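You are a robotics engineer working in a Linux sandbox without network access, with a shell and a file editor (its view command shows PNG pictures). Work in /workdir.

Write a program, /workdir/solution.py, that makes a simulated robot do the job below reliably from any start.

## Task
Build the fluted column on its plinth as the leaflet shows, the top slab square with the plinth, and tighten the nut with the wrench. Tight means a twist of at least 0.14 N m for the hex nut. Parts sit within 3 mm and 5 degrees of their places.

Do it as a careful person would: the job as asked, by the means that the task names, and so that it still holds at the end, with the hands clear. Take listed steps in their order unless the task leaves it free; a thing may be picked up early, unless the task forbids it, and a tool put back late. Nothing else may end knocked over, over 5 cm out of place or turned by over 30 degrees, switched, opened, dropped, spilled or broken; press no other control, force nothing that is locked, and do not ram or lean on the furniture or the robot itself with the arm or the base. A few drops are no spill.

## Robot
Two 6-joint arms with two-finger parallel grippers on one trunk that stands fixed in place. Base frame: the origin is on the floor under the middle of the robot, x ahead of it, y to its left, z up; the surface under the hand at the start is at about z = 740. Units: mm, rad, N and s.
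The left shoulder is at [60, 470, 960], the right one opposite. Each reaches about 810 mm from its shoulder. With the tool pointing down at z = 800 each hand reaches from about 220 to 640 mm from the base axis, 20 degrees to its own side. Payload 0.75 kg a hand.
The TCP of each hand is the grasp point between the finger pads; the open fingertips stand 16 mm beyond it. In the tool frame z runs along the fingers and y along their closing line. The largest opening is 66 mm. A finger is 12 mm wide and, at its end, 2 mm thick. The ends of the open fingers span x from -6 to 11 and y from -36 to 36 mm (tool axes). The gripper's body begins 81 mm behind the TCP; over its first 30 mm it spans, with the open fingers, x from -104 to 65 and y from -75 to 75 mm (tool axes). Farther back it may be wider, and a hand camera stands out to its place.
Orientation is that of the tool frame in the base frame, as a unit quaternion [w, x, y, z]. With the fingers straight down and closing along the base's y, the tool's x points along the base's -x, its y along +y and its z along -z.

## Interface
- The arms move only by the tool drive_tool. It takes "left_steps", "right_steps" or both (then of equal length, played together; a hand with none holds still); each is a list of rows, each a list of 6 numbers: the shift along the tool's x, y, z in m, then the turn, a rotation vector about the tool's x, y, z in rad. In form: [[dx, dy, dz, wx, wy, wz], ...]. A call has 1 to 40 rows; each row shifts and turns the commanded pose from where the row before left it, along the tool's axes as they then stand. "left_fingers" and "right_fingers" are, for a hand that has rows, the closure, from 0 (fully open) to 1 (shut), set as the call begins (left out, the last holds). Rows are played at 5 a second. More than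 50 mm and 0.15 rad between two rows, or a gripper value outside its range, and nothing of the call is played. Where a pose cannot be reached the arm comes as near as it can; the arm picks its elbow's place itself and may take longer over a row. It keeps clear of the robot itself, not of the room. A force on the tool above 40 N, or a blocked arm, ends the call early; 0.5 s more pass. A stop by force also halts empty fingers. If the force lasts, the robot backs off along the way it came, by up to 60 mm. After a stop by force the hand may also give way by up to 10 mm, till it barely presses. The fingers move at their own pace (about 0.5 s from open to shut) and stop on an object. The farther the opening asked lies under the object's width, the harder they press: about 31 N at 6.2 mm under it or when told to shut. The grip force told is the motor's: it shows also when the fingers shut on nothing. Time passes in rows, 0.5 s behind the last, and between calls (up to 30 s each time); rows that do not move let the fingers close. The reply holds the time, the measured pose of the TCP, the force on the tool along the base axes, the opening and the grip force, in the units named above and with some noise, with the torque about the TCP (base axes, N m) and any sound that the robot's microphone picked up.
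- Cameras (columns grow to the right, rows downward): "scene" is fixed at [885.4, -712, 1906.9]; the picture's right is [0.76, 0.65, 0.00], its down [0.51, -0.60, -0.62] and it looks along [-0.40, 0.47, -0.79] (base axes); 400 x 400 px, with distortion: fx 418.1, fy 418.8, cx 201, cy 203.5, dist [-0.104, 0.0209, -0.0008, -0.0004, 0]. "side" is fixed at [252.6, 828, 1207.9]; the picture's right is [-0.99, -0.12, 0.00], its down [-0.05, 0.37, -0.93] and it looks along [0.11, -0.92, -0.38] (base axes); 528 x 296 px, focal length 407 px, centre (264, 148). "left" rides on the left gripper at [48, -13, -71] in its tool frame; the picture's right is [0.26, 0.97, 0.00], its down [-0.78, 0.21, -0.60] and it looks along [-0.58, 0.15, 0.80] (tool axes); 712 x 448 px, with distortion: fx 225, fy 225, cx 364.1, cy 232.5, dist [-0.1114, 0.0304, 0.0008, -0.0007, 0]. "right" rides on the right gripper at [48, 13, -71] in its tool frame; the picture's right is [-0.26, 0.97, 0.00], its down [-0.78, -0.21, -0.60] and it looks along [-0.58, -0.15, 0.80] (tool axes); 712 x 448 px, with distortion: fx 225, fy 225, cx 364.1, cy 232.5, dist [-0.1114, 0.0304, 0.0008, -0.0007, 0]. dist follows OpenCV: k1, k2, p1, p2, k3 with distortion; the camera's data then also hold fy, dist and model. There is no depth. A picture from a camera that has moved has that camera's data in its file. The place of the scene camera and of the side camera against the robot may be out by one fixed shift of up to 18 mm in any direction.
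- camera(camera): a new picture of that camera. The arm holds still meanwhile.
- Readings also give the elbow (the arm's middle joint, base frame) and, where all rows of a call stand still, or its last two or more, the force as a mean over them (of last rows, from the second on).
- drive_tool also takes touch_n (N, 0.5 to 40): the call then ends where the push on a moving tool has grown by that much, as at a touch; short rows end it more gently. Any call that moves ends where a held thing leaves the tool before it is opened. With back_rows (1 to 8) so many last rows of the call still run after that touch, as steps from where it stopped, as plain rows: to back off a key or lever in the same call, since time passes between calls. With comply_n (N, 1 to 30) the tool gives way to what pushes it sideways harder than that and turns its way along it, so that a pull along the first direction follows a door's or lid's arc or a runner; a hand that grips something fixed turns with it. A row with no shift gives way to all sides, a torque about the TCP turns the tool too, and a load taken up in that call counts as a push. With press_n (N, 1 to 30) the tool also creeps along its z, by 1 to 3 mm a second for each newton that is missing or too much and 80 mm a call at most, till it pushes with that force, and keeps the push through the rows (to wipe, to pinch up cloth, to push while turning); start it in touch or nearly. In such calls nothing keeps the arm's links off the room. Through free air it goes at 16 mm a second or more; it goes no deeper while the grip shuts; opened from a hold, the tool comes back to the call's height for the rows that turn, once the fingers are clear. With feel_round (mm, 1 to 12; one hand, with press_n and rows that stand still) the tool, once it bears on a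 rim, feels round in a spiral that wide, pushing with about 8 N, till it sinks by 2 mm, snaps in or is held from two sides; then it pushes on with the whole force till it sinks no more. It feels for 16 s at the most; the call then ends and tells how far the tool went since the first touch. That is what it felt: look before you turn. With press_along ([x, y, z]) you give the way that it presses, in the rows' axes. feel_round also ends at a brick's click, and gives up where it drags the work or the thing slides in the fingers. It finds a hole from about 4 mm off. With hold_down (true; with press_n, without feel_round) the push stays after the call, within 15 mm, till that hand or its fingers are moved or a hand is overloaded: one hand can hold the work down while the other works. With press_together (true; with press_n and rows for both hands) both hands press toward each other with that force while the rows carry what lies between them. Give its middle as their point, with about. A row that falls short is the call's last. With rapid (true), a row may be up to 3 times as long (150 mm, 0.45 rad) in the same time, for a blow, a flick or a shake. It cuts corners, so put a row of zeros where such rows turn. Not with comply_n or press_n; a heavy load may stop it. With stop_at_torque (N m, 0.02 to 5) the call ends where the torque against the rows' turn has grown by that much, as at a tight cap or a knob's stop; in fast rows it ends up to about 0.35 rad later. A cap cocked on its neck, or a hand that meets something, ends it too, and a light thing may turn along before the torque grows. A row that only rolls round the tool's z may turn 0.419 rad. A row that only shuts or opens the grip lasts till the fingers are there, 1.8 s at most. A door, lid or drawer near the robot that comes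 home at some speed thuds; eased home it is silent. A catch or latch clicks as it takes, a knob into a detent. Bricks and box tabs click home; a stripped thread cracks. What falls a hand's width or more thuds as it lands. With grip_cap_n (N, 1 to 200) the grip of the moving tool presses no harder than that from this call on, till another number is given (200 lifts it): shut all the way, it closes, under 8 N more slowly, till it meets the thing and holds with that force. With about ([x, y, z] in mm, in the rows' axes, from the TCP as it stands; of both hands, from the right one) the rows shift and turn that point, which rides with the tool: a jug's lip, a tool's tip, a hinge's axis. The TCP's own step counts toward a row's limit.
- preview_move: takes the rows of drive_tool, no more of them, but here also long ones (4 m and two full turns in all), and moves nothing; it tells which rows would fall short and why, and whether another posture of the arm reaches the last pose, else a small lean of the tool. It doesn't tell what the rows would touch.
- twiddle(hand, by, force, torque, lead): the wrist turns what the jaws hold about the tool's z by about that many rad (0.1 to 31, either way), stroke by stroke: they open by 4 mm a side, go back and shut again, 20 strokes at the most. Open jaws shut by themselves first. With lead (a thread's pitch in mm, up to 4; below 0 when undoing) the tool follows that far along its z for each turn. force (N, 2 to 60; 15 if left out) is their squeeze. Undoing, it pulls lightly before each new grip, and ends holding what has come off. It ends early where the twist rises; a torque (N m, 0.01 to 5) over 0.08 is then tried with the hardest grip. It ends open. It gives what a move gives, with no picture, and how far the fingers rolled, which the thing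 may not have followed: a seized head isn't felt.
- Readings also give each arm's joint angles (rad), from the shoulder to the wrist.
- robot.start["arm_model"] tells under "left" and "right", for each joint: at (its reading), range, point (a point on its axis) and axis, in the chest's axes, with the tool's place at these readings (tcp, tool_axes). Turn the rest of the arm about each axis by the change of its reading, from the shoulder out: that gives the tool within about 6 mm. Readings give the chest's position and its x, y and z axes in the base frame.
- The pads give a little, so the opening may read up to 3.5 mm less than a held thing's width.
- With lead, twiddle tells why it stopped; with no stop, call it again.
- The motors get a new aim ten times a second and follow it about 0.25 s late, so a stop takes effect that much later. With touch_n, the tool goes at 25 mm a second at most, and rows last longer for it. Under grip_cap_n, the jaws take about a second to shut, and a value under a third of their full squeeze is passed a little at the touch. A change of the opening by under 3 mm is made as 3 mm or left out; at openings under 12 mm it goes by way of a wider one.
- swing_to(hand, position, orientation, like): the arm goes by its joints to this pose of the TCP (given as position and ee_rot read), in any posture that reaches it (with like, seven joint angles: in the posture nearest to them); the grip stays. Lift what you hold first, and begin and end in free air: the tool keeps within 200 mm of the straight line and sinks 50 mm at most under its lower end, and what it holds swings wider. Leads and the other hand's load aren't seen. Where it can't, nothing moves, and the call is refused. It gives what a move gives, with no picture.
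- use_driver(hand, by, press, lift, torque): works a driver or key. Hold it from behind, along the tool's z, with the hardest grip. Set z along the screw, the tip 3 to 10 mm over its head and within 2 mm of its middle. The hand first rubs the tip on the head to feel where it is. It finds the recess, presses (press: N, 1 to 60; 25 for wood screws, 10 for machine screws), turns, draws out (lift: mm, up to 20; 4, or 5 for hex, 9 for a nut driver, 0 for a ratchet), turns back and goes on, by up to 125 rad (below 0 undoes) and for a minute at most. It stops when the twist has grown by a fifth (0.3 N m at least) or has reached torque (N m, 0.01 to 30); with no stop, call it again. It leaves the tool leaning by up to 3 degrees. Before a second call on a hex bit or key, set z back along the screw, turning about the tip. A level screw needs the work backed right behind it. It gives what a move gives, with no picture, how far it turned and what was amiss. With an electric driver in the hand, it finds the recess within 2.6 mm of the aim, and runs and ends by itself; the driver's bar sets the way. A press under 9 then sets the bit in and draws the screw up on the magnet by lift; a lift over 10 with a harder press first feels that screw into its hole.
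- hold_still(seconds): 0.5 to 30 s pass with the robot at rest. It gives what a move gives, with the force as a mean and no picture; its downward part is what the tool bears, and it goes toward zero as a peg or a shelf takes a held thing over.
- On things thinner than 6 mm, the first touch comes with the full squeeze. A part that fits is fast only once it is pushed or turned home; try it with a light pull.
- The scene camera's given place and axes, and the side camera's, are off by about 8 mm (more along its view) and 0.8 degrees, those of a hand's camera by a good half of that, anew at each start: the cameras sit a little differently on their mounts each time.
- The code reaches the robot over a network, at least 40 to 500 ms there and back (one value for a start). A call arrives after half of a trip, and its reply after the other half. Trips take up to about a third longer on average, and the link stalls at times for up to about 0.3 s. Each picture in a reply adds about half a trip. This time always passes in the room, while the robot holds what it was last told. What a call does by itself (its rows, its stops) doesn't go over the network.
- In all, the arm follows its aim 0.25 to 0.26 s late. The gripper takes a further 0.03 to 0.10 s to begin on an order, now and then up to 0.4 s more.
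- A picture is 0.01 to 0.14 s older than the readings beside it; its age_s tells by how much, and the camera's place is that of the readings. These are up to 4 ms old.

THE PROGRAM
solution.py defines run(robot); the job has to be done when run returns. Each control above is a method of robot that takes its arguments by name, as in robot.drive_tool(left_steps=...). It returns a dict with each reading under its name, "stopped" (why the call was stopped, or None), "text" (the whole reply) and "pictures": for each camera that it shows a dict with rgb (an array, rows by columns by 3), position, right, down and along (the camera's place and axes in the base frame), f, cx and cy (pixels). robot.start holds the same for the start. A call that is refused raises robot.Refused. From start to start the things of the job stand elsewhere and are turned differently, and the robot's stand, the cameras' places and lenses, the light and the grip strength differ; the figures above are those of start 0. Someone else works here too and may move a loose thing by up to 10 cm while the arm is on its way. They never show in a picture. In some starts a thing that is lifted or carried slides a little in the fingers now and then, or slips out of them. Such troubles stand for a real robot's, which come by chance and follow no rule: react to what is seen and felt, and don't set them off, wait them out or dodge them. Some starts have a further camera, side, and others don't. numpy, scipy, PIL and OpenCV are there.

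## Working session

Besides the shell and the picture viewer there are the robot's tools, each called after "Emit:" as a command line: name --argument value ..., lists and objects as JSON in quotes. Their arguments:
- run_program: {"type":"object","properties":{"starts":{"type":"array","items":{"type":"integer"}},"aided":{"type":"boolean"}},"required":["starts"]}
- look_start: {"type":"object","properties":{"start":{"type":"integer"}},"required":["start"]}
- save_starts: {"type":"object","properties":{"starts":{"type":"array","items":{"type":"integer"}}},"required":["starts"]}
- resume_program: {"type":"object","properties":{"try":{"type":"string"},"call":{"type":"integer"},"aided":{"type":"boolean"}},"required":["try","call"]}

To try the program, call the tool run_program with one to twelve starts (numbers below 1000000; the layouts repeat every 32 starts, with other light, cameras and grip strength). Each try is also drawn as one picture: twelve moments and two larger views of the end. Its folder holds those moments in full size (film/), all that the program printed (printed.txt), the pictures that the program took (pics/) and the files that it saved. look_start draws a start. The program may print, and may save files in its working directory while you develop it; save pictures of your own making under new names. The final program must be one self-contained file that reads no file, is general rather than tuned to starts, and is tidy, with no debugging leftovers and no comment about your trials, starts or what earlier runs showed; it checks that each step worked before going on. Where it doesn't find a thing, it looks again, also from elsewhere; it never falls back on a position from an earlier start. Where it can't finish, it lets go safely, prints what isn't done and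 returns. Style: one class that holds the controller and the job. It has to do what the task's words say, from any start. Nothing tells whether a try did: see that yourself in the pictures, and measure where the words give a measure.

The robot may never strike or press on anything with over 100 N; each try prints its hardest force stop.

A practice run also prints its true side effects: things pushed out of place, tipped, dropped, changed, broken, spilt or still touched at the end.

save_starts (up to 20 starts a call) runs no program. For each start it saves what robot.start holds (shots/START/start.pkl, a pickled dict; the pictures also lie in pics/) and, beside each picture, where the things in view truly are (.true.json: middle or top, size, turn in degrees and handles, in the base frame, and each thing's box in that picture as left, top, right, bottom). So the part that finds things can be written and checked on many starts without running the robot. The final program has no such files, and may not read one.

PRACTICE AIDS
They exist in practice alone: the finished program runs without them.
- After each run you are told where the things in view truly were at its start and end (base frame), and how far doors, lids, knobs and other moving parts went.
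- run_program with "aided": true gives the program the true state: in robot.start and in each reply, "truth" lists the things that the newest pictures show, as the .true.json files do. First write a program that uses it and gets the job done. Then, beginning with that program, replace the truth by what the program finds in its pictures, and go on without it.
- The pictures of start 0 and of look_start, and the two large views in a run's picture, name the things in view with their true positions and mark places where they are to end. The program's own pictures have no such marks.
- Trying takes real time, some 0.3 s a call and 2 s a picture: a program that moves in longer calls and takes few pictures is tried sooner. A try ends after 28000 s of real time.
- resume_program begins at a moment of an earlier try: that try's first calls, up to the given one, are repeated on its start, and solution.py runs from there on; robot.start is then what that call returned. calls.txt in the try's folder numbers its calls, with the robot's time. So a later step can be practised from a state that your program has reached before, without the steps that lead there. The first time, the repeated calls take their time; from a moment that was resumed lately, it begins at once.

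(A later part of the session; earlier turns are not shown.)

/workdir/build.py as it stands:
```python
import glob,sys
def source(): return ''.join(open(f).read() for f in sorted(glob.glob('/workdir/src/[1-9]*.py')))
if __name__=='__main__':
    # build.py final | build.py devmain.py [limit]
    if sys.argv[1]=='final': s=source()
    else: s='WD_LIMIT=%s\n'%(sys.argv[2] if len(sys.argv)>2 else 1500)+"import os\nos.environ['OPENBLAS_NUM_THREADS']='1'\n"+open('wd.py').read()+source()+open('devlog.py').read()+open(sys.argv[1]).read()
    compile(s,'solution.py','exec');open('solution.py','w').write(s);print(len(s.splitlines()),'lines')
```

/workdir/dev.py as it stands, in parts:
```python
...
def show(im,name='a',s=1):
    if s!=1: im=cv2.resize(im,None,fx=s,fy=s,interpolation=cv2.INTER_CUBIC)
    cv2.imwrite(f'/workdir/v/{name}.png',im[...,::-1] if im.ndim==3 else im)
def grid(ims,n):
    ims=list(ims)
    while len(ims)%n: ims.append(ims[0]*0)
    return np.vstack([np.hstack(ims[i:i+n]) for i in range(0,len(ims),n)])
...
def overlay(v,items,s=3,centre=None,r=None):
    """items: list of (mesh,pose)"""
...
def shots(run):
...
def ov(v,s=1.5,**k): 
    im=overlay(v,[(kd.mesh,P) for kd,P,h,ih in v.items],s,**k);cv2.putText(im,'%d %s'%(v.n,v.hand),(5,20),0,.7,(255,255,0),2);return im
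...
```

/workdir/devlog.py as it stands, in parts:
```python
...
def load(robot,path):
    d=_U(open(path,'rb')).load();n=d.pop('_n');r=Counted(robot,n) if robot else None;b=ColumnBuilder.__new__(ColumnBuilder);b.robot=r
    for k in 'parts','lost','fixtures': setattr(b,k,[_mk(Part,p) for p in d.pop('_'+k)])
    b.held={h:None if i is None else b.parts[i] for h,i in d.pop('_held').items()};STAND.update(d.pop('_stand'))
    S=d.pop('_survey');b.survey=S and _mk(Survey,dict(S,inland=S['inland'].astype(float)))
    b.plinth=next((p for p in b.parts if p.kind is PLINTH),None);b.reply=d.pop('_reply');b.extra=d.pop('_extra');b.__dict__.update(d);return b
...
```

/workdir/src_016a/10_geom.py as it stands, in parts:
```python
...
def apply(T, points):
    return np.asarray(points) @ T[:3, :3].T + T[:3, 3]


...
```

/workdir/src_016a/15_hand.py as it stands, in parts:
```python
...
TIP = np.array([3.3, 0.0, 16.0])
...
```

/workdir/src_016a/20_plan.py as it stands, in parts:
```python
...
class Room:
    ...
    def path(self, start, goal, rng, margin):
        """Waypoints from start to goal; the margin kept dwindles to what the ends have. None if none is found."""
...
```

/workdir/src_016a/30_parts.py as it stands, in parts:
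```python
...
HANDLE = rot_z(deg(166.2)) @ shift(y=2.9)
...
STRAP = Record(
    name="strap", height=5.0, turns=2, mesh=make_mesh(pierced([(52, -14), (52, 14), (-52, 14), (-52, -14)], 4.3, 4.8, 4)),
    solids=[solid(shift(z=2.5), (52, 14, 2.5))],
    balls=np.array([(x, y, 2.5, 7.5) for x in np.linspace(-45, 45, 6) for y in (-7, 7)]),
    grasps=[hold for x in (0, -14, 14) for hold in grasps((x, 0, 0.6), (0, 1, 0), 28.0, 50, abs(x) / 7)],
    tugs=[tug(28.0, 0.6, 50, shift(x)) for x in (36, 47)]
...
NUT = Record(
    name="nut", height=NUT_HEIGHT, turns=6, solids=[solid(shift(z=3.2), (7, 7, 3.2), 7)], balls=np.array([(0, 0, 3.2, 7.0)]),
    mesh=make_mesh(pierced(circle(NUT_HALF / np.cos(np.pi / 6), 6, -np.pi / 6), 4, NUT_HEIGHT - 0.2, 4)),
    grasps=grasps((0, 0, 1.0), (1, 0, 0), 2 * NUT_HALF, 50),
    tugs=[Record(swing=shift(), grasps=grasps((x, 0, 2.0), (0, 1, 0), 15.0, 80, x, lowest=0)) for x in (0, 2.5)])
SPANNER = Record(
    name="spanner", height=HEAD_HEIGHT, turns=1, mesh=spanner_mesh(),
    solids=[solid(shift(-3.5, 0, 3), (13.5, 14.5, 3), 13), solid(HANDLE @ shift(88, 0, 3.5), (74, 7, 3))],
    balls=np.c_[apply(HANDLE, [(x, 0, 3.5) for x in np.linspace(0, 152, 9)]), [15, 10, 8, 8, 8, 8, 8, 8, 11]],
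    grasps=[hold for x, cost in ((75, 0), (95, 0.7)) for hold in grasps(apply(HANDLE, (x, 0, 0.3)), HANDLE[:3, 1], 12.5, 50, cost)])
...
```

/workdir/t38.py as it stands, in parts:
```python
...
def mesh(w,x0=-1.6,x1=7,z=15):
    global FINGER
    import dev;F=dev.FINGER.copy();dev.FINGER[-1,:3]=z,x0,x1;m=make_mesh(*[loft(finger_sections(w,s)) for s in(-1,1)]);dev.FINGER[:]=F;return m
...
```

```bash
cd /workdir; ls runs | tr '\n' ' ' | cut -c1-900; echo; cat t74.py t70.py; sed -n '/^def show/,$p' dev.py | head -60
```

```text
003_start8 004_start0 005_start0 005_start13 005_start32 006_start0 007_start0 008_start0 008_start4 009_start38 009_start39 009_start43 009_start45 009_start49 009_start51 009_start52 009_start63 010_start0 010_start45 010_start52 011_start0 011_start38 011_start4 011_start45 011_start52 011_start63 012_start52 013_start52 014_start65 014_start71 014_start72 014_start73 014_start75 014_start79 014_start81 014_start83 014_start84 014_start86 014_start92 014_start93 015_start101 015_start102 015_start104 015_start109 015_start113 015_start115 015_start116 015_start124 015_start96 015_start97 015_start98 015_start99 016_start132 016_start135 016_start137 016_start138 016_start139 016_start140 016_start143 016_start144 016_start149 016_start150 016_start155 016_start157 

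from dev import *
exec(open('devlog.py').read())
import re
def at(run,n,V=None,cache={}):
    if run not in cache: cache.clear();cache[run]=(shots(run),pickle.load(open(f'runs/{run}/shots.pkl','rb')))
    V,S=cache[run];i=[s['n'] for s in S].index(n)
    ck=max(int(f.split('_')[-1][:-4]) for f in glob.glob(f'runs/{run}/ck_*.pkl') if int(f.split('_')[-1][:-4])<n)
    if ck==0: ck=min(c for c in (int(f.split('_')[-1][:-4]) for f in glob.glob(f'runs/{run}/ck_*.pkl')) if c)
    b=load(None,f'runs/{run}/ck_{ck}.pkl');b.parts=[];b.held={h:None for h in SIDE}
    for nme,P,ih,h,ft in S[i]['parts']:
        p=Part(KINDS[nme],P);p.in_hand=ih;p.fitted=ft;b.parts.append(p)
        if h: b.held[h[0]]=p
    b.plinth=b.parts[0];import copy;return b,copy.copy(V[i])
if __name__=='__main__':
  for s in sys.argv[1:]:
    run='015_start'+s;step=None
    for l in open(f'runs/{run}/log.txt'):
        if l.startswith('----'): step=l.split("['")[-1].split("'")[0]
        if ' let_go ' in l and 'stave' not in step:
            n=int(l.split()[0]);b,v=at(run,n);P=[p for p in b.loose() if b.off_axis(p.pose)<10]
            if not P: continue
            p=P[0];v.move(inv(b.sight(v)))
            f=best_fit(p.kind.mesh,[p.pose],[v],[1.2,1.2,1.5,.02,.02,.04],b.blockers([p]))
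            print(s,n,p.kind.name,'score %.2f n%d'%(f.score,f.count),six(inv(p.pose)@f.pose).round(1),l.split('TRUE')[-1].strip())
from dev import *
run=sys.argv[1];ns=list(map(int,sys.argv[2:]));S=shots(run)
ims=[]
for n in ns:
    v=min(S,key=lambda v:abs(v.n-n));ims.append(ov(v,1.4))
show(grid(ims,2))
def show(im,name='a',s=1):
    if s!=1: im=cv2.resize(im,None,fx=s,fy=s,interpolation=cv2.INTER_CUBIC)
    cv2.imwrite(f'/workdir/v/{name}.png',im[...,::-1] if im.ndim==3 else im)
def grid(ims,n):
    ims=list(ims)
    while len(ims)%n: ims.append(ims[0]*0)
    return np.vstack([np.hstack(ims[i:i+n]) for i in range(0,len(ims),n)])
def mkview(d):
    v=View.__new__(View);v.__dict__.update(d);return v
def views6():
    D,E=pickle.load(open("/workdir/views6.pkl","rb"));[d.pop("tones",0) for d in D];return [mkview(dict(d,eye=d['pose'][:3,3],tools={d['hand']:d['tool'],OTHER[d['hand']]:shift(0,0,3000)},widths={h:66 for h in SIDE})) for d in D],E

def overlay(v,items,s=3,centre=None,r=None):
    """items: list of (mesh,pose)"""
    im=cv2.resize(v.rgb,None,fx=s,fy=s,interpolation=cv2.INTER_CUBIC)
    for m,T in items:
        e=visible_edges(v,m,T,2.5)
        for u in v.project(apply(T,e.points)): cv2.circle(im,tuple(((u+.5)*s-.5).round().astype(int)),1,(0,0,255),-1)
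    if centre is None: return im
    u=np.clip(v.project(np.array(centre,float)),r,[712-r,448-r]).astype(int)
    return im[(u[1]-r)*s:(u[1]+r)*s,(u[0]-r)*s:(u[0]+r)*s]
def fit_shape(make,P,views,fixed=(),reaches=(6,4,3,2,2),blockers=()):
    """make(**P)->(mesh,pose); fits the dict P"""
    P=dict(P);keys=[k for k in P if k not in fixed];P0=dict(P)
    for reach in reaches:
        m,T=make(**P);var=[make(**dict(P,**{k:P[k]+0.05})) for k in keys];A=[];pl=[];we=[]
        for v in views:
            e=visible_edges(v,m,T,3,blockers)
            if not len(e.points): continue
            pt=lambda m,T:v.project(apply(T,m.points[m.edges[e.edge,0]]*(1-e.share[:,None])+m.points[m.edges[e.edge,1]]*e.share[:,None]))
            A.append(np.array([((pt(*x)-e.pixels)*e.across).sum(1)/0.05 for x in var]).T);a,b=edge_candidates(v,e,reach);pl.append(a);we.append(b)
        A=np.vstack(A);pl=np.vstack(pl);we=np.vstack(we);st=np.zeros(len(keys));d0=np.array([P[k]-P0[k] for k in keys])
        for w in np.geomspace(reach*.55,0.7,7):
            mi,c,sc=nearest_edges(pl,we,A@st,w);Wt=A.T*c/(2*w*w+1);N=Wt@A+np.eye(len(keys))/4;st+=np.linalg.solve(N,Wt@mi-(d0+st)/4)
        for k,x in zip(keys,st): P[k]+=x
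    sd=np.sqrt(np.diag(np.linalg.inv(N)))
    print('score %.2f'%sc.mean(),' '.join('%s=%.2f(%.1f)'%(k,P[k],s) for k,s in zip(keys,sd)));return P
def survey(run):
    D,truth,E=pickle.load(open(glob.glob(f'/workdir/runs/*_start{run}/survey.pkl')[0] if isinstance(run,int) else f'/workdir/runs/{run}/survey.pkl','rb'));V=[mkview(d) for d in D]
    if len(E['left'])<18: E=pickle.load(open('/workdir/v/ray_%d.pkl'%run,'rb'))
    for h in SIDE: STAND[h]=NOMINAL[h]@twist_pose(E[h][12:])
    for v in V: v.adopt(E)
    return V,truth,E
SURV=[0,4,51,63,38,39,45,52,65,72,73,75,79,81,83,86,92,93,71,84]
def shots(run):
    S=pickle.load(open(f'/workdir/runs/{run}/shots.pkl','rb'));out=[]
    F=sorted([f for f in glob.glob(f'/workdir/runs/{run}/pics/*.png') if not os.path.basename(f).startswith('000') and ('left' in f or 'right' in f)],key=lambda f:int(os.path.basename(f).split('_')[0]))
    for s,f in zip(S,F[len(F)-len(S):]):
        f=[f]
        for h in SIDE: STAND[h]=NOMINAL[h]@twist_pose(s['errors'][h][12:])
        v=mkview(dict(s['view'],rgb=np.ascontiguousarray(cv2.imread(f[0])[...,::-1])));v.adopt(s['errors']);v.n=s['n'];v.truth=s['truth'];v.errors=s['errors']
        K={k.name:k for k in (STAVE,BASE_RING,NECK_RING,FLARED_RING,SLAB,STRAP,NUT,SPANNER,PLINTH)}
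        v.items=[(K[n],v.tools[h[0]]@ih if h else P,h,ih) for n,P,ih,h,ft in s['parts']];out.append(v)
    return out
def ov(v,s=1.5,**k): 
    im=overlay(v,[(kd.mesh,P) for kd,P,h,ih in v.items],s,**k);cv2.putText(im,'%d %s'%(v.n,v.hand),(5,20),0,.7,(255,255,0),2);return im
def plot(x,y,c,xr,yr,title,gx=.25,gy=.25,W=560,H=330):
    im=np.full((H,W,3),255,np.uint8);X=lambda v:int((v-xr[0])/(xr[1]-xr[0])*W);Y=lambda v:int(H-(v-yr[0])/(yr[1]-yr[0])*H)
    for g in np.arange(-40,41): cv2.line(im,(0,Y(g*gy)),(W,Y(g*gy)),(0,0,0) if g==0 else (220,220,220),1);cv2.line(im,(X(g*gx),0),(X(g*gx),H),(0,0,0) if g==0 else (220,220,220),1)
    for a,b,k in zip(x,y,c): cv2.circle(im,(X(np.clip(a,*xr)),Y(np.clip(b,*yr))),2,k,-1)
```

```bash
cd /workdir && cat > t84.py <<'E'
"""crops round the nut: t84.py run n... (raw and overlay)"""
from dev import *
run=sys.argv[1];ns=list(map(int,sys.argv[2:]));S=shots(run);ims=[]
for n in ns:
    v=min(S,key=lambda v:abs(v.n-n));P=v.items[0][1];c=apply(P,(0,0,200));sp=[p for k,p,h,ih in v.items if k is SPANNER][0]
    c=(c+sp[:3,3])/2 if np.linalg.norm(c-sp[:3,3])<60 else sp[:3,3]
    a=overlay(v,[],4,centre=c,r=56);b=overlay(v,[(k.mesh,p) for k,p,h,ih in v.items if k in(SPANNER,NUT,STRAP)],4,centre=c,r=56)
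    cv2.putText(a,'%d %s'%(v.n,v.hand),(5,20),0,.7,(255,255,0),2);ims.append(np.vstack([a,b]))
show(grid(ims,4))
E
python3 t84.py 016_start150 1014 1037 1057 1080; python3 - <<'E'
from dev import *
S=shots('016_start150');show(np.hstack([ov(min(S,key=lambda v:abs(v.n-n)),1.3) for n in (1014,1080)]),'b')
E
```

```text
(no output)
```

View /workdir/v/a.png

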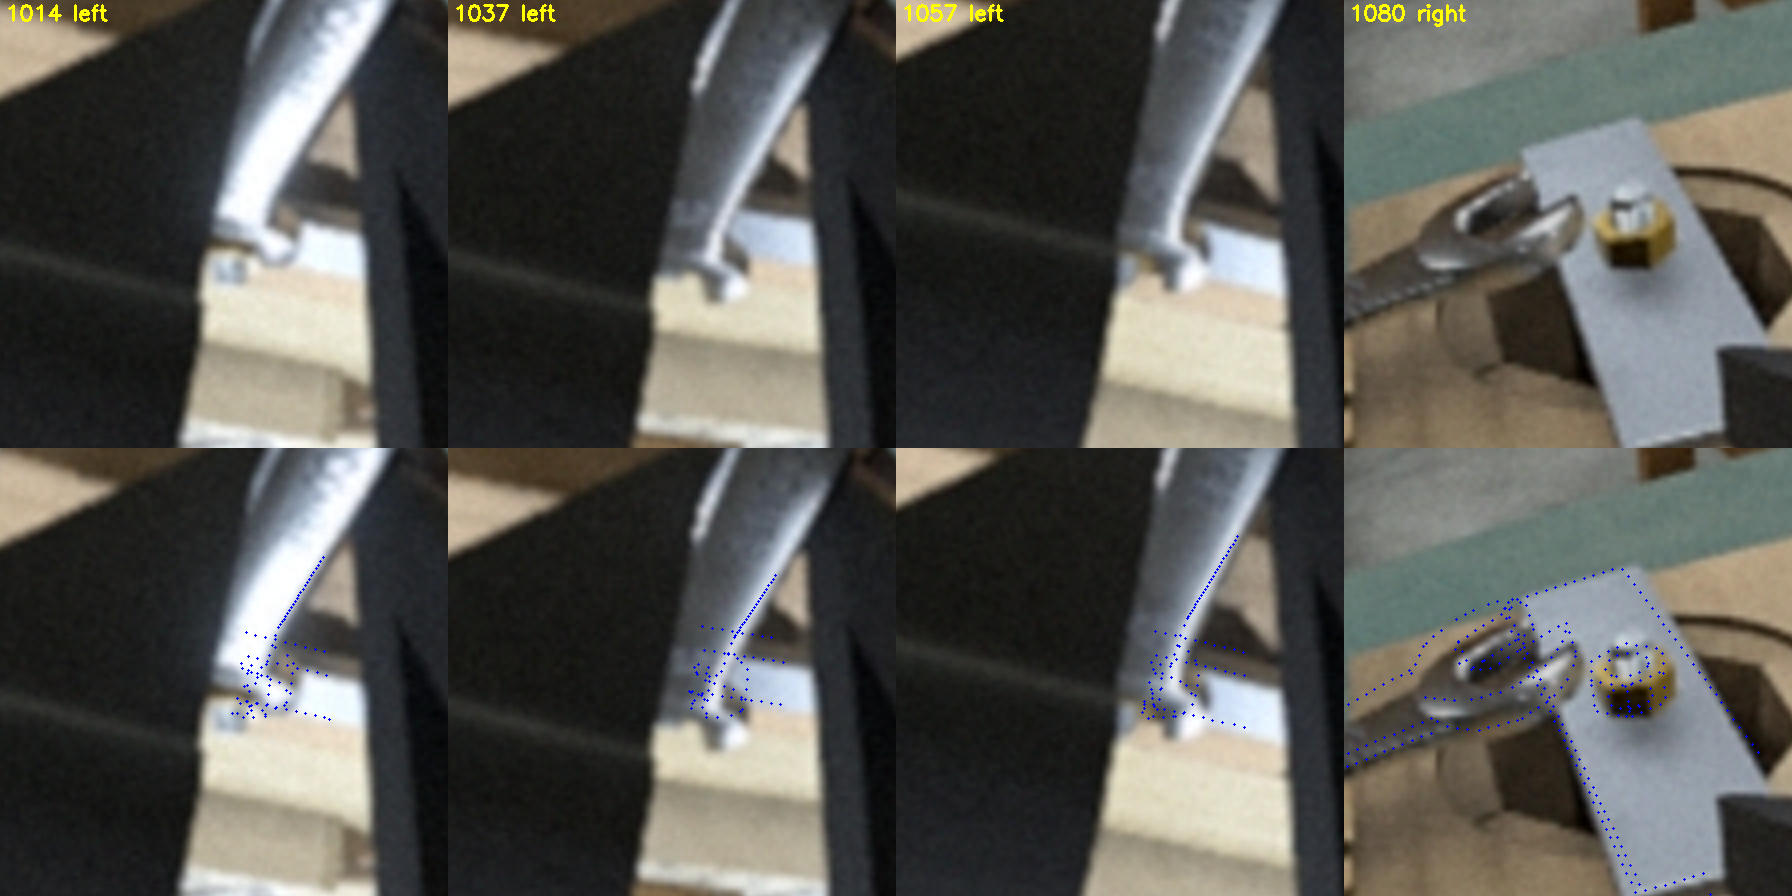

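View /workdir/v/b.png

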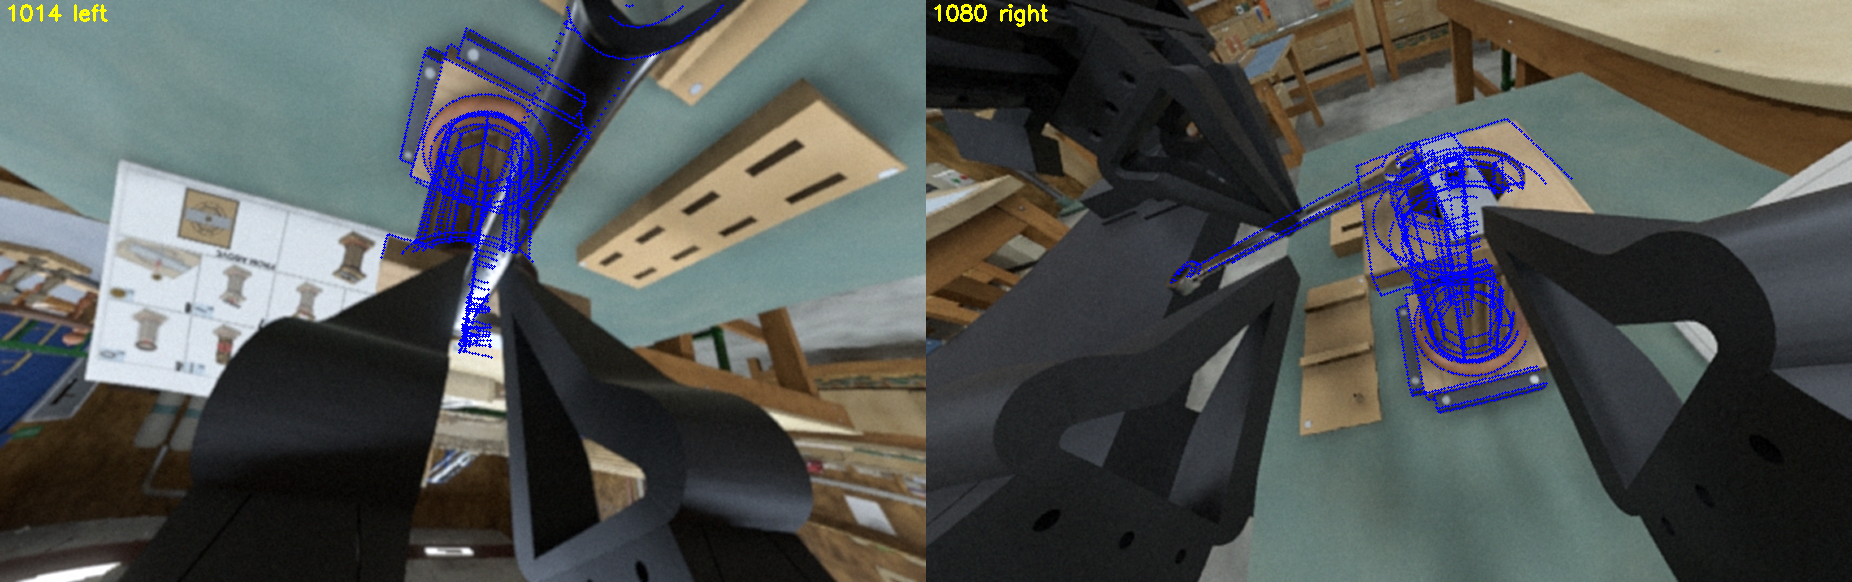

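```bash
cd /workdir && cat > t85.py <<'E'
import pickle,sys,re
for s in sys.argv[1:]:
    run=s;S=pickle.load(open(f'runs/{run}/shots.pkl','rb'))
    n0=[int(l.split()[1]) for l in open(f'runs/{run}/log.txt') if "next: ['tighten" in l]
    if not n0: continue
    print('==',s,n0);last=None
    for x in S:
        if x['n']<n0[0]-25: continue
        T={t['name']:t for t in x['truth'] or []}
        f=lambda k,z=0:'%s(%s%s%s)'%(k[-5:],int(T[k]['yaw']),' t%d'%T[k]['tilt'] if T[k]['tilt'] else '',' z%d'%T[k]['centre'][2] if z else '') if k in T else ''
        m=' '.join([f('hex nut'),f('square top slab'),f('steel strap'),f('spanner',1) if T.get('spanner',{'centre':[0,0,0]})['centre'][2]>800 else ''])
        if m.strip() and m!=last: print('  ',x['n'],m,end=';');last=m
    print()
E
python3 - <<'E'
import sys;sys.path.insert(0,'/workdir')
E
python3 t85.py 016_start135 016_start149 016_start143 016_start140 016_start137 016_start150 016_start138 015_start101 015_start109 015_start98 | sed 's/x nut/N/g; s/ slab/S/g; s/strap/P/g; s/anner/W/g; s/  */ /g' | fold -w 200
```

```text
== 016_start135 [716]
 697 N(-77) S(92) P(-88) ; 706 N(-80) S(92) P(-88) ; 715 N(-82) S(92) P(-88) ; 729 N(-82) S(92) P(-88) W(-3 t4 z951); 760 N(-81) S(92) P(-88) W(-44 t3 z949); 784 N(-82) S(92) P(-88) W(-42 t7 z947); 81
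0 N(-118) S(91) P(-89) W(-40 t5 z946); 826 N(-118) S(89) P(-91) ;
== 016_start149 [611]
 586 N(-58) S(-89) P(91) ; 592 N(-147) S(-89) P(91) ; 598 N(123) S(-89) P(91) ; 604 N(69) S(-89) P(91) ; 610 N(60) S(-89) P(91) ; 626 N(60) S(-89) P(91) W(19 t3 z944); 652 N(-15) S(-91) P(89) ;
== 016_start143 [1170]
 1150 N(-21) S(92) P(93) ; 1156 N(-43) S(92) P(93) ; 1162 N(-58) S(92) P(93) ; 1186 N(-58) S(92) P(93) W(-11 t3 z945); 1188 N(-58) S(92) P(93) W(-40 t3 z950); 1204 N(-96) S(92) P(92) W(-18 t2 z949); 1
225 N(-143) S(90) P(90) ;
== 016_start140 [573, 780]
 552 N(29) S(-179) P(91) ; 560 N(-62) S(-180) P(90) ; 566 N(-137) S(-180) P(90) ; 572 N(-140) S(-180) P(90) ; 586 N(-140) S(-180) P(90) W(0 t1 z949); 619 N(-140) S(-180) P(90) W(-41 t9 z949); 639 N(-1
40) S(-180) P(90) W(-40 t9 z953); 659 N(-140) S(-180) P(90) W(-39 t9 z955); 685 N(-140) S(-180) P(90) W(-38 t9 z956); 710 N(-140) S(-180) P(90) W(-42 t9 z955); 713 N(-140) S(-180) P(90) W(-42 t9 z956)
; 735 N(-140) S(-180) P(90) W(-39 t6 z950); 757 N(-135) S(175) P(85) W(-38 t7 z946); 787 N(-173) S(173) P(83) ; 876 N(-173) S(173) P(83) W(20 t2 z954); 890 N(174) S(173) P(83) ;
== 016_start137 [888, 1021]
 867 N(114) S(93) P(-88) ; 873 N(26) S(93) P(-87) ; 880 N(-15) S(93) P(-88) ; 887 N(-19) S(93) P(-88) ; 902 N(-19) S(93) P(-88) W(-1 t1 z943); 930 N(-116) S(90) P(-91) W(-39 t4 z947); 955 N(-116) S(90
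) P(-91) W(-40 t10 z945); 974 N(-118) S(88) P(-93) W(-37 t9 z942); 993 N(-119) S(87) P(-94) W(-38 t13 z944); 1013 N(-119) S(87) P(-94) W(-40 t9 z946); 1026 N(-119) S(87) P(-94) ; 1112 N(-119) S(87) P(
-94) W(18 t3 z949); 1139 N(173 t1) S(84 t1) P(-98 t1) W(-55 t5 z938); 1143 N(174 t4) S(84 t4) P(-97 t4) W(-55 t5 z943); 1158 N(139 t15) S(51 t15) P(-131 t15) ;
== 016_start150 [999, 1155]
 976 N(-147) S(-88) P(93) ; 982 N(-173) S(-89) P(93) ; 998 N(171) S(-89) P(93) ; 1014 N(171) S(-89) P(93) W(10 z947); 1037 N(125) S(-90) P(91) W(1 t5 z948); 1057 N(126) S(-92) P(89) W(4 t4 z946); 1077
 N(126) S(-92) P(89) W(6 t7 z946); 1100 N(124) S(-94) P(87) W(6 t4 z946); 1123 N(123) S(-96) P(85) W(2 t6 z947); 1147 N(123) S(-96) P(85) W(2 t6 z950); 1163 N(123) S(-96) P(85) ; 1248 N(123) S(-96) P(
85) W(-2 z950);
== 016_start138 [738]
 718 N(-14) S(-178) P(-88) ; 725 N(-34) S(-178) P(-88) ; 731 N(-38) S(-178) P(-88) ; 737 N(-40) S(-178) P(-88) ; 751 N(-40) S(-178) P(-88) W(8 t4 z945); 754 N(-40) S(-178) P(-88) W(8 t3 z943); 756 N(-
40) S(-178) P(-88) W(-22 t1 z950); 780 N(-107) S(180) P(-90) W(-30 t3 z945); 783 N(-107) S(180) P(-90) W(-30 t3 z946); 789 N(-114) S(180) P(-91) W(-42 t2 z945); 793 N(-128) S(179) P(-91) W(-56 z942); 
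797 N(-142) S(178) P(-92) W(-70 z942); 801 N(-156 t1) S(178 t1) P(-93 t1) W(-84 t1 z942); 805 N(-159) S(178) P(-92) W(-26 t2 z946); 817 N(-159) S(178) P(-92) W(-27 t1 z941); 821 N(-165) S(177) P(-93) 
W(-33 z943); 825 N(-175 t1) S(176 t1) P(-94 t1) W(-43 t1 z943); 829 N(173 t1) S(176 t1) P(-95 t1) W(-55 t1 z943); 833 N(165 t5) S(175 t5) P(-95 t5) W(-63 t4 z944); 838 N(159) S(175) P(-96) W(-28 t2 z9
45); 849 N(159 t2) S(175 t2) P(-96 t2) W(-28 t4 z940); 855 N(159) S(175) P(-96) ; 858 S(175) P(-96) ;
== 015_start101 [797]
 774 N(124) S(2) P(91) ; 781 N(34) S(2) P(91) ; 789 N(-10) S(2) P(91) ; 796 N(-29) S(2) P(91) ; 810 N(-29) S(2) P(91) W(110 t3 z949); 835 N(-89) S(0) P(89) ; 838 S(0) P(89) ;
== 015_start109 [911]
 892 N(36) S(-87) P(-86) ; 898 N(9) S(-88) P(-87) ; 904 N(-6) S(-88) P(-87) ; 910 N(-20) S(-88) P(-87) ; 924 N(-20) S(-88) P(-87) W(12 t1 z942); 926 N(-20) S(-88) P(-87) W(-3 t3 z949); 955 S(-90) P(-8
9) ;
== 015_start98 [825]
 803 N(106) S(2) P(92) ; 811 N(79) S(2) P(92) ; 817 N(8) S(2) P(92) ; 824 N(-6) S(2) P(92) ; 841 N(-6) S(2) P(92) W(-4 t1 z951); 843 N(-6) S(2) P(92) W(-49 t1 z949); 861 N(-59) S(0) P(90) W(-42 t2 z94
6); 883 N(-59) S(0) P(90) W(-42 t8 z945); 886 S(0) P(90) W(-42 t8 z946); 908 S(-2) P(88) ;
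```

```bash
cd /workdir && cat > t86.py <<'E'
from dev import *
for run in sys.argv[1:]:
    S=shots(run);print('==',run);ck=None
    for v in S:
        it=[(p,h,ih) for k,p,h,ih in v.items if k is SPANNER]
        T={t['name']:t for t in v.truth or []}
        if not it or 'spanner' not in T or not it[0][1] or T['spanner']['centre'][2]<900: continue
        P=v.items[0][1];p=it[0][0];z=apply(p,SPANNER.mesh.points)[:,2]-P[2,3]+740;t=T['spanner']
        tool=v.tools[it[0][1][0]];tip=apply(tool,TIP)[2]-P[2,3]+740
        print(v.n,v.hand,'prior est z %.1f..%.1f head %.1f pitch %.1f roll %.1f tip %.1f | true'%(z.min(),z.max(),p[2,3]-P[2,3]+740,np.degrees(np.arcsin(p[:3,:3][2]@HANDLE[:3,0]))*-1,np.degrees(np.arcsin(p[:3,:3][2]@HANDLE[:3,1])),tip),t['foot_top_z'],'c',t['centre'][2],'tilt',t['tilt'],'handle',t.get('handles',[[0,0,0]])[0][2])
E
python3 t86.py 016_start135 016_start149 016_start143 016_start137 016_start138 | cut -c1-140 | head -48
```

```text
== 016_start135
729 left prior est z 948.2..955.6 head 948.3 pitch 0.0 roll 0.2 tip 949.7 | true [945.0, 957.0] c 951.0 tilt 4 handle 951.0
760 left prior est z 945.6..953.8 head 945.7 pitch -0.2 roll -0.1 tip 947.5 | true [939.0, 958.0] c 949.0 tilt 3 handle 949.0
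763 right prior est z 943.3..957.7 head 950.5 pitch 2.5 roll -6.4 tip 947.8 | true [940.0, 959.0] c 949.0 tilt 3 handle 949.0
784 left prior est z 945.0..953.2 head 945.1 pitch -0.3 roll -0.2 tip 945.7 | true [932.0, 962.0] c 947.0 tilt 7 handle 947.0
787 right prior est z 935.3..961.0 head 953.9 pitch 6.9 roll 0.2 tip 945.9 | true [932.0, 962.0] c 947.0 tilt 7 handle 947.0
810 left prior est z 944.0..951.7 head 944.0 pitch -0.1 roll 0.1 tip 944.9 | true [934.0, 958.0] c 946.0 tilt 5 handle 946.0
813 right prior est z 935.6..956.3 head 949.6 pitch 5.3 roll -0.9 tip 945.2 | true [934.0, 959.0] c 946.0 tilt 5 handle 946.0
== 016_start149
626 left prior est z 940.1..948.3 head 940.2 pitch -0.2 roll -0.3 tip 940.9 | true [939.0, 950.0] c 944.0 tilt 3 handle 944.0
== 016_start143
1186 left prior est z 940.9..949.0 head 941.0 pitch -0.2 roll -0.1 tip 944.1 | true [940.0, 951.0] c 945.0 tilt 3 handle 946.0
1188 left prior est z 946.0..953.0 head 946.1 pitch 0.2 roll -0.0 tip 948.2 | true [944.0, 955.0] c 950.0 tilt 3 handle 950.0
1204 left prior est z 942.1..950.4 head 942.2 pitch -0.2 roll -0.3 tip 947.7 | true [941.0, 957.0] c 949.0 tilt 2 handle 949.0
== 016_start137
902 left prior est z 941.4..950.1 head 941.5 pitch -0.4 roll -0.5 tip 943.5 | true [938.0, 948.0] c 943.0 tilt 1 handle 943.0
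930 left prior est z 944.9..952.9 head 945.0 pitch -0.2 roll -0.1 tip 947.2 | true [936.0, 957.0] c 947.0 tilt 4 handle 947.0
955 left prior est z 943.5..951.7 head 943.5 pitch -0.3 roll -0.1 tip 946.0 | true [929.0, 962.0] c 945.0 tilt 10 handle 945.0
974 left prior est z 943.6..951.3 head 943.7 pitch -0.1 roll 0.1 tip 944.3 | true [924.0, 961.0] c 942.0 tilt 9 handle 942.0
993 left prior est z 944.6..952.1 head 944.7 pitch 0.0 roll 0.3 tip 947.1 | true [922.0, 966.0] c 944.0 tilt 13 handle 944.0
1013 left prior est z 945.2..953.2 head 945.3 pitch -0.2 roll 0.2 tip 949.6 | true [929.0, 964.0] c 946.0 tilt 9 handle 947.0
1112 left prior est z 947.4..955.3 head 947.6 pitch -0.1 roll 0.6 tip 948.9 | true [944.0, 955.0] c 949.0 tilt 3 handle 949.0
1139 left prior est z 937.7..945.8 head 938.1 pitch 0.0 roll 1.8 tip 935.3 | true [926.0, 950.0] c 938.0 tilt 5 handle 938.0
1143 left prior est z 942.5..951.6 head 945.2 pitch 1.2 roll 2.3 tip 940.4 | true [932.0, 954.0] c 943.0 tilt 5 handle 943.0
== 016_start138
751 left prior est z 942.4..950.0 head 942.5 pitch -0.0 roll 0.2 tip 943.5 | true [939.0, 951.0] c 945.0 tilt 4 handle 945.0
754 right prior est z 938.0..948.3 head 942.0 pitch 1.7 roll 1.5 tip 941.2 | true [937.0, 948.0] c 943.0 tilt 3 handle 943.0
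756 left prior est z 948.0..955.1 head 948.1 pitch 0.2 roll 0.5 tip 948.4 | true [945.0, 955.0] c 950.0 tilt 1 handle 950.0
780 left prior est z 942.5..951.7 head 942.7 pitch -0.6 roll -0.3 tip 943.5 | true [936.0, 954.0] c 945.0 tilt 3 handle 945.0
783 right prior est z 937.2..955.2 head 948.6 pitch 4.4 roll -0.3 tip 944.1 | true [936.0, 955.0] c 946.0 tilt 3 handle 946.0
789 left prior est z 941.5..948.5 head 941.7 pitch 0.2 roll 0.5 tip 943.0 | true [938.0, 952.0] c 945.0 tilt 2 handle 945.0
793 left prior est z 938.8..946.8 head 938.8 pitch -0.2 roll 0.3 tip 940.7 | true [938.0, 947.0] c 942.0 tilt 0 handle 942.0
797 left prior est z 938.0..946.6 head 938.2 pitch -0.3 roll 0.8 tip 940.2 | true [937.0, 947.0] c 942.0 tilt 0 handle 942.0
801 left prior est z 937.7..946.4 head 937.9 pitch -0.3 roll 0.9 tip 940.0 | true [936.0, 948.0] c 942.0 tilt 1 handle 942.0
805 left prior est z 942.0..950.8 head 942.1 pitch -0.5 roll -0.1 tip 944.3 | true [940.0, 952.0] c 946.0 tilt 2 handle 946.0
808 right prior est z 928.6..963.0 head 930.4 pitch -9.0 roll -0.9 tip 944.9 | true [940.0, 953.0] c 946.0 tilt 2 handle 946.0
817 left prior est z 938.0..947.5 head 938.1 pitch -0.7 roll -0.1 tip 938.7 | true [935.0, 947.0] c 941.0 tilt 1 handle 941.0
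821 left prior est z 941.6..948.8 head 941.8 pitch 0.3 roll 1.1 tip 941.3 | true [938.0, 947.0] c 943.0 tilt 0 handle 943.0
825 left prior est z 940.9..949.1 head 941.3 pitch -0.0 roll 1.6 tip 941.1 | true [936.0, 949.0] c 943.0 tilt 1 handle 943.0
829 left prior est z 940.9..948.7 head 941.3 pitch 0.1 roll 1.6 tip 940.9 | true [936.0, 949.0] c 943.0 tilt 1 handle 943.0
833 left prior est z 943.4..950.3 head 943.9 pitch 0.5 roll 1.2 tip 943.0 | true [936.0, 953.0] c 944.0 tilt 4 handle 944.0
838 left prior est z 943.8..953.1 head 943.9 pitch -0.6 roll -0.1 tip 944.4 | true [938.0, 952.0] c 945.0 tilt 2 handle 945.0
849 left prior est z 938.2..947.7 head 938.3 pitch -0.7 roll 0.2 tip 939.1 | true [930.0, 950.0] c 940.0 tilt 4 handle 940.0
```

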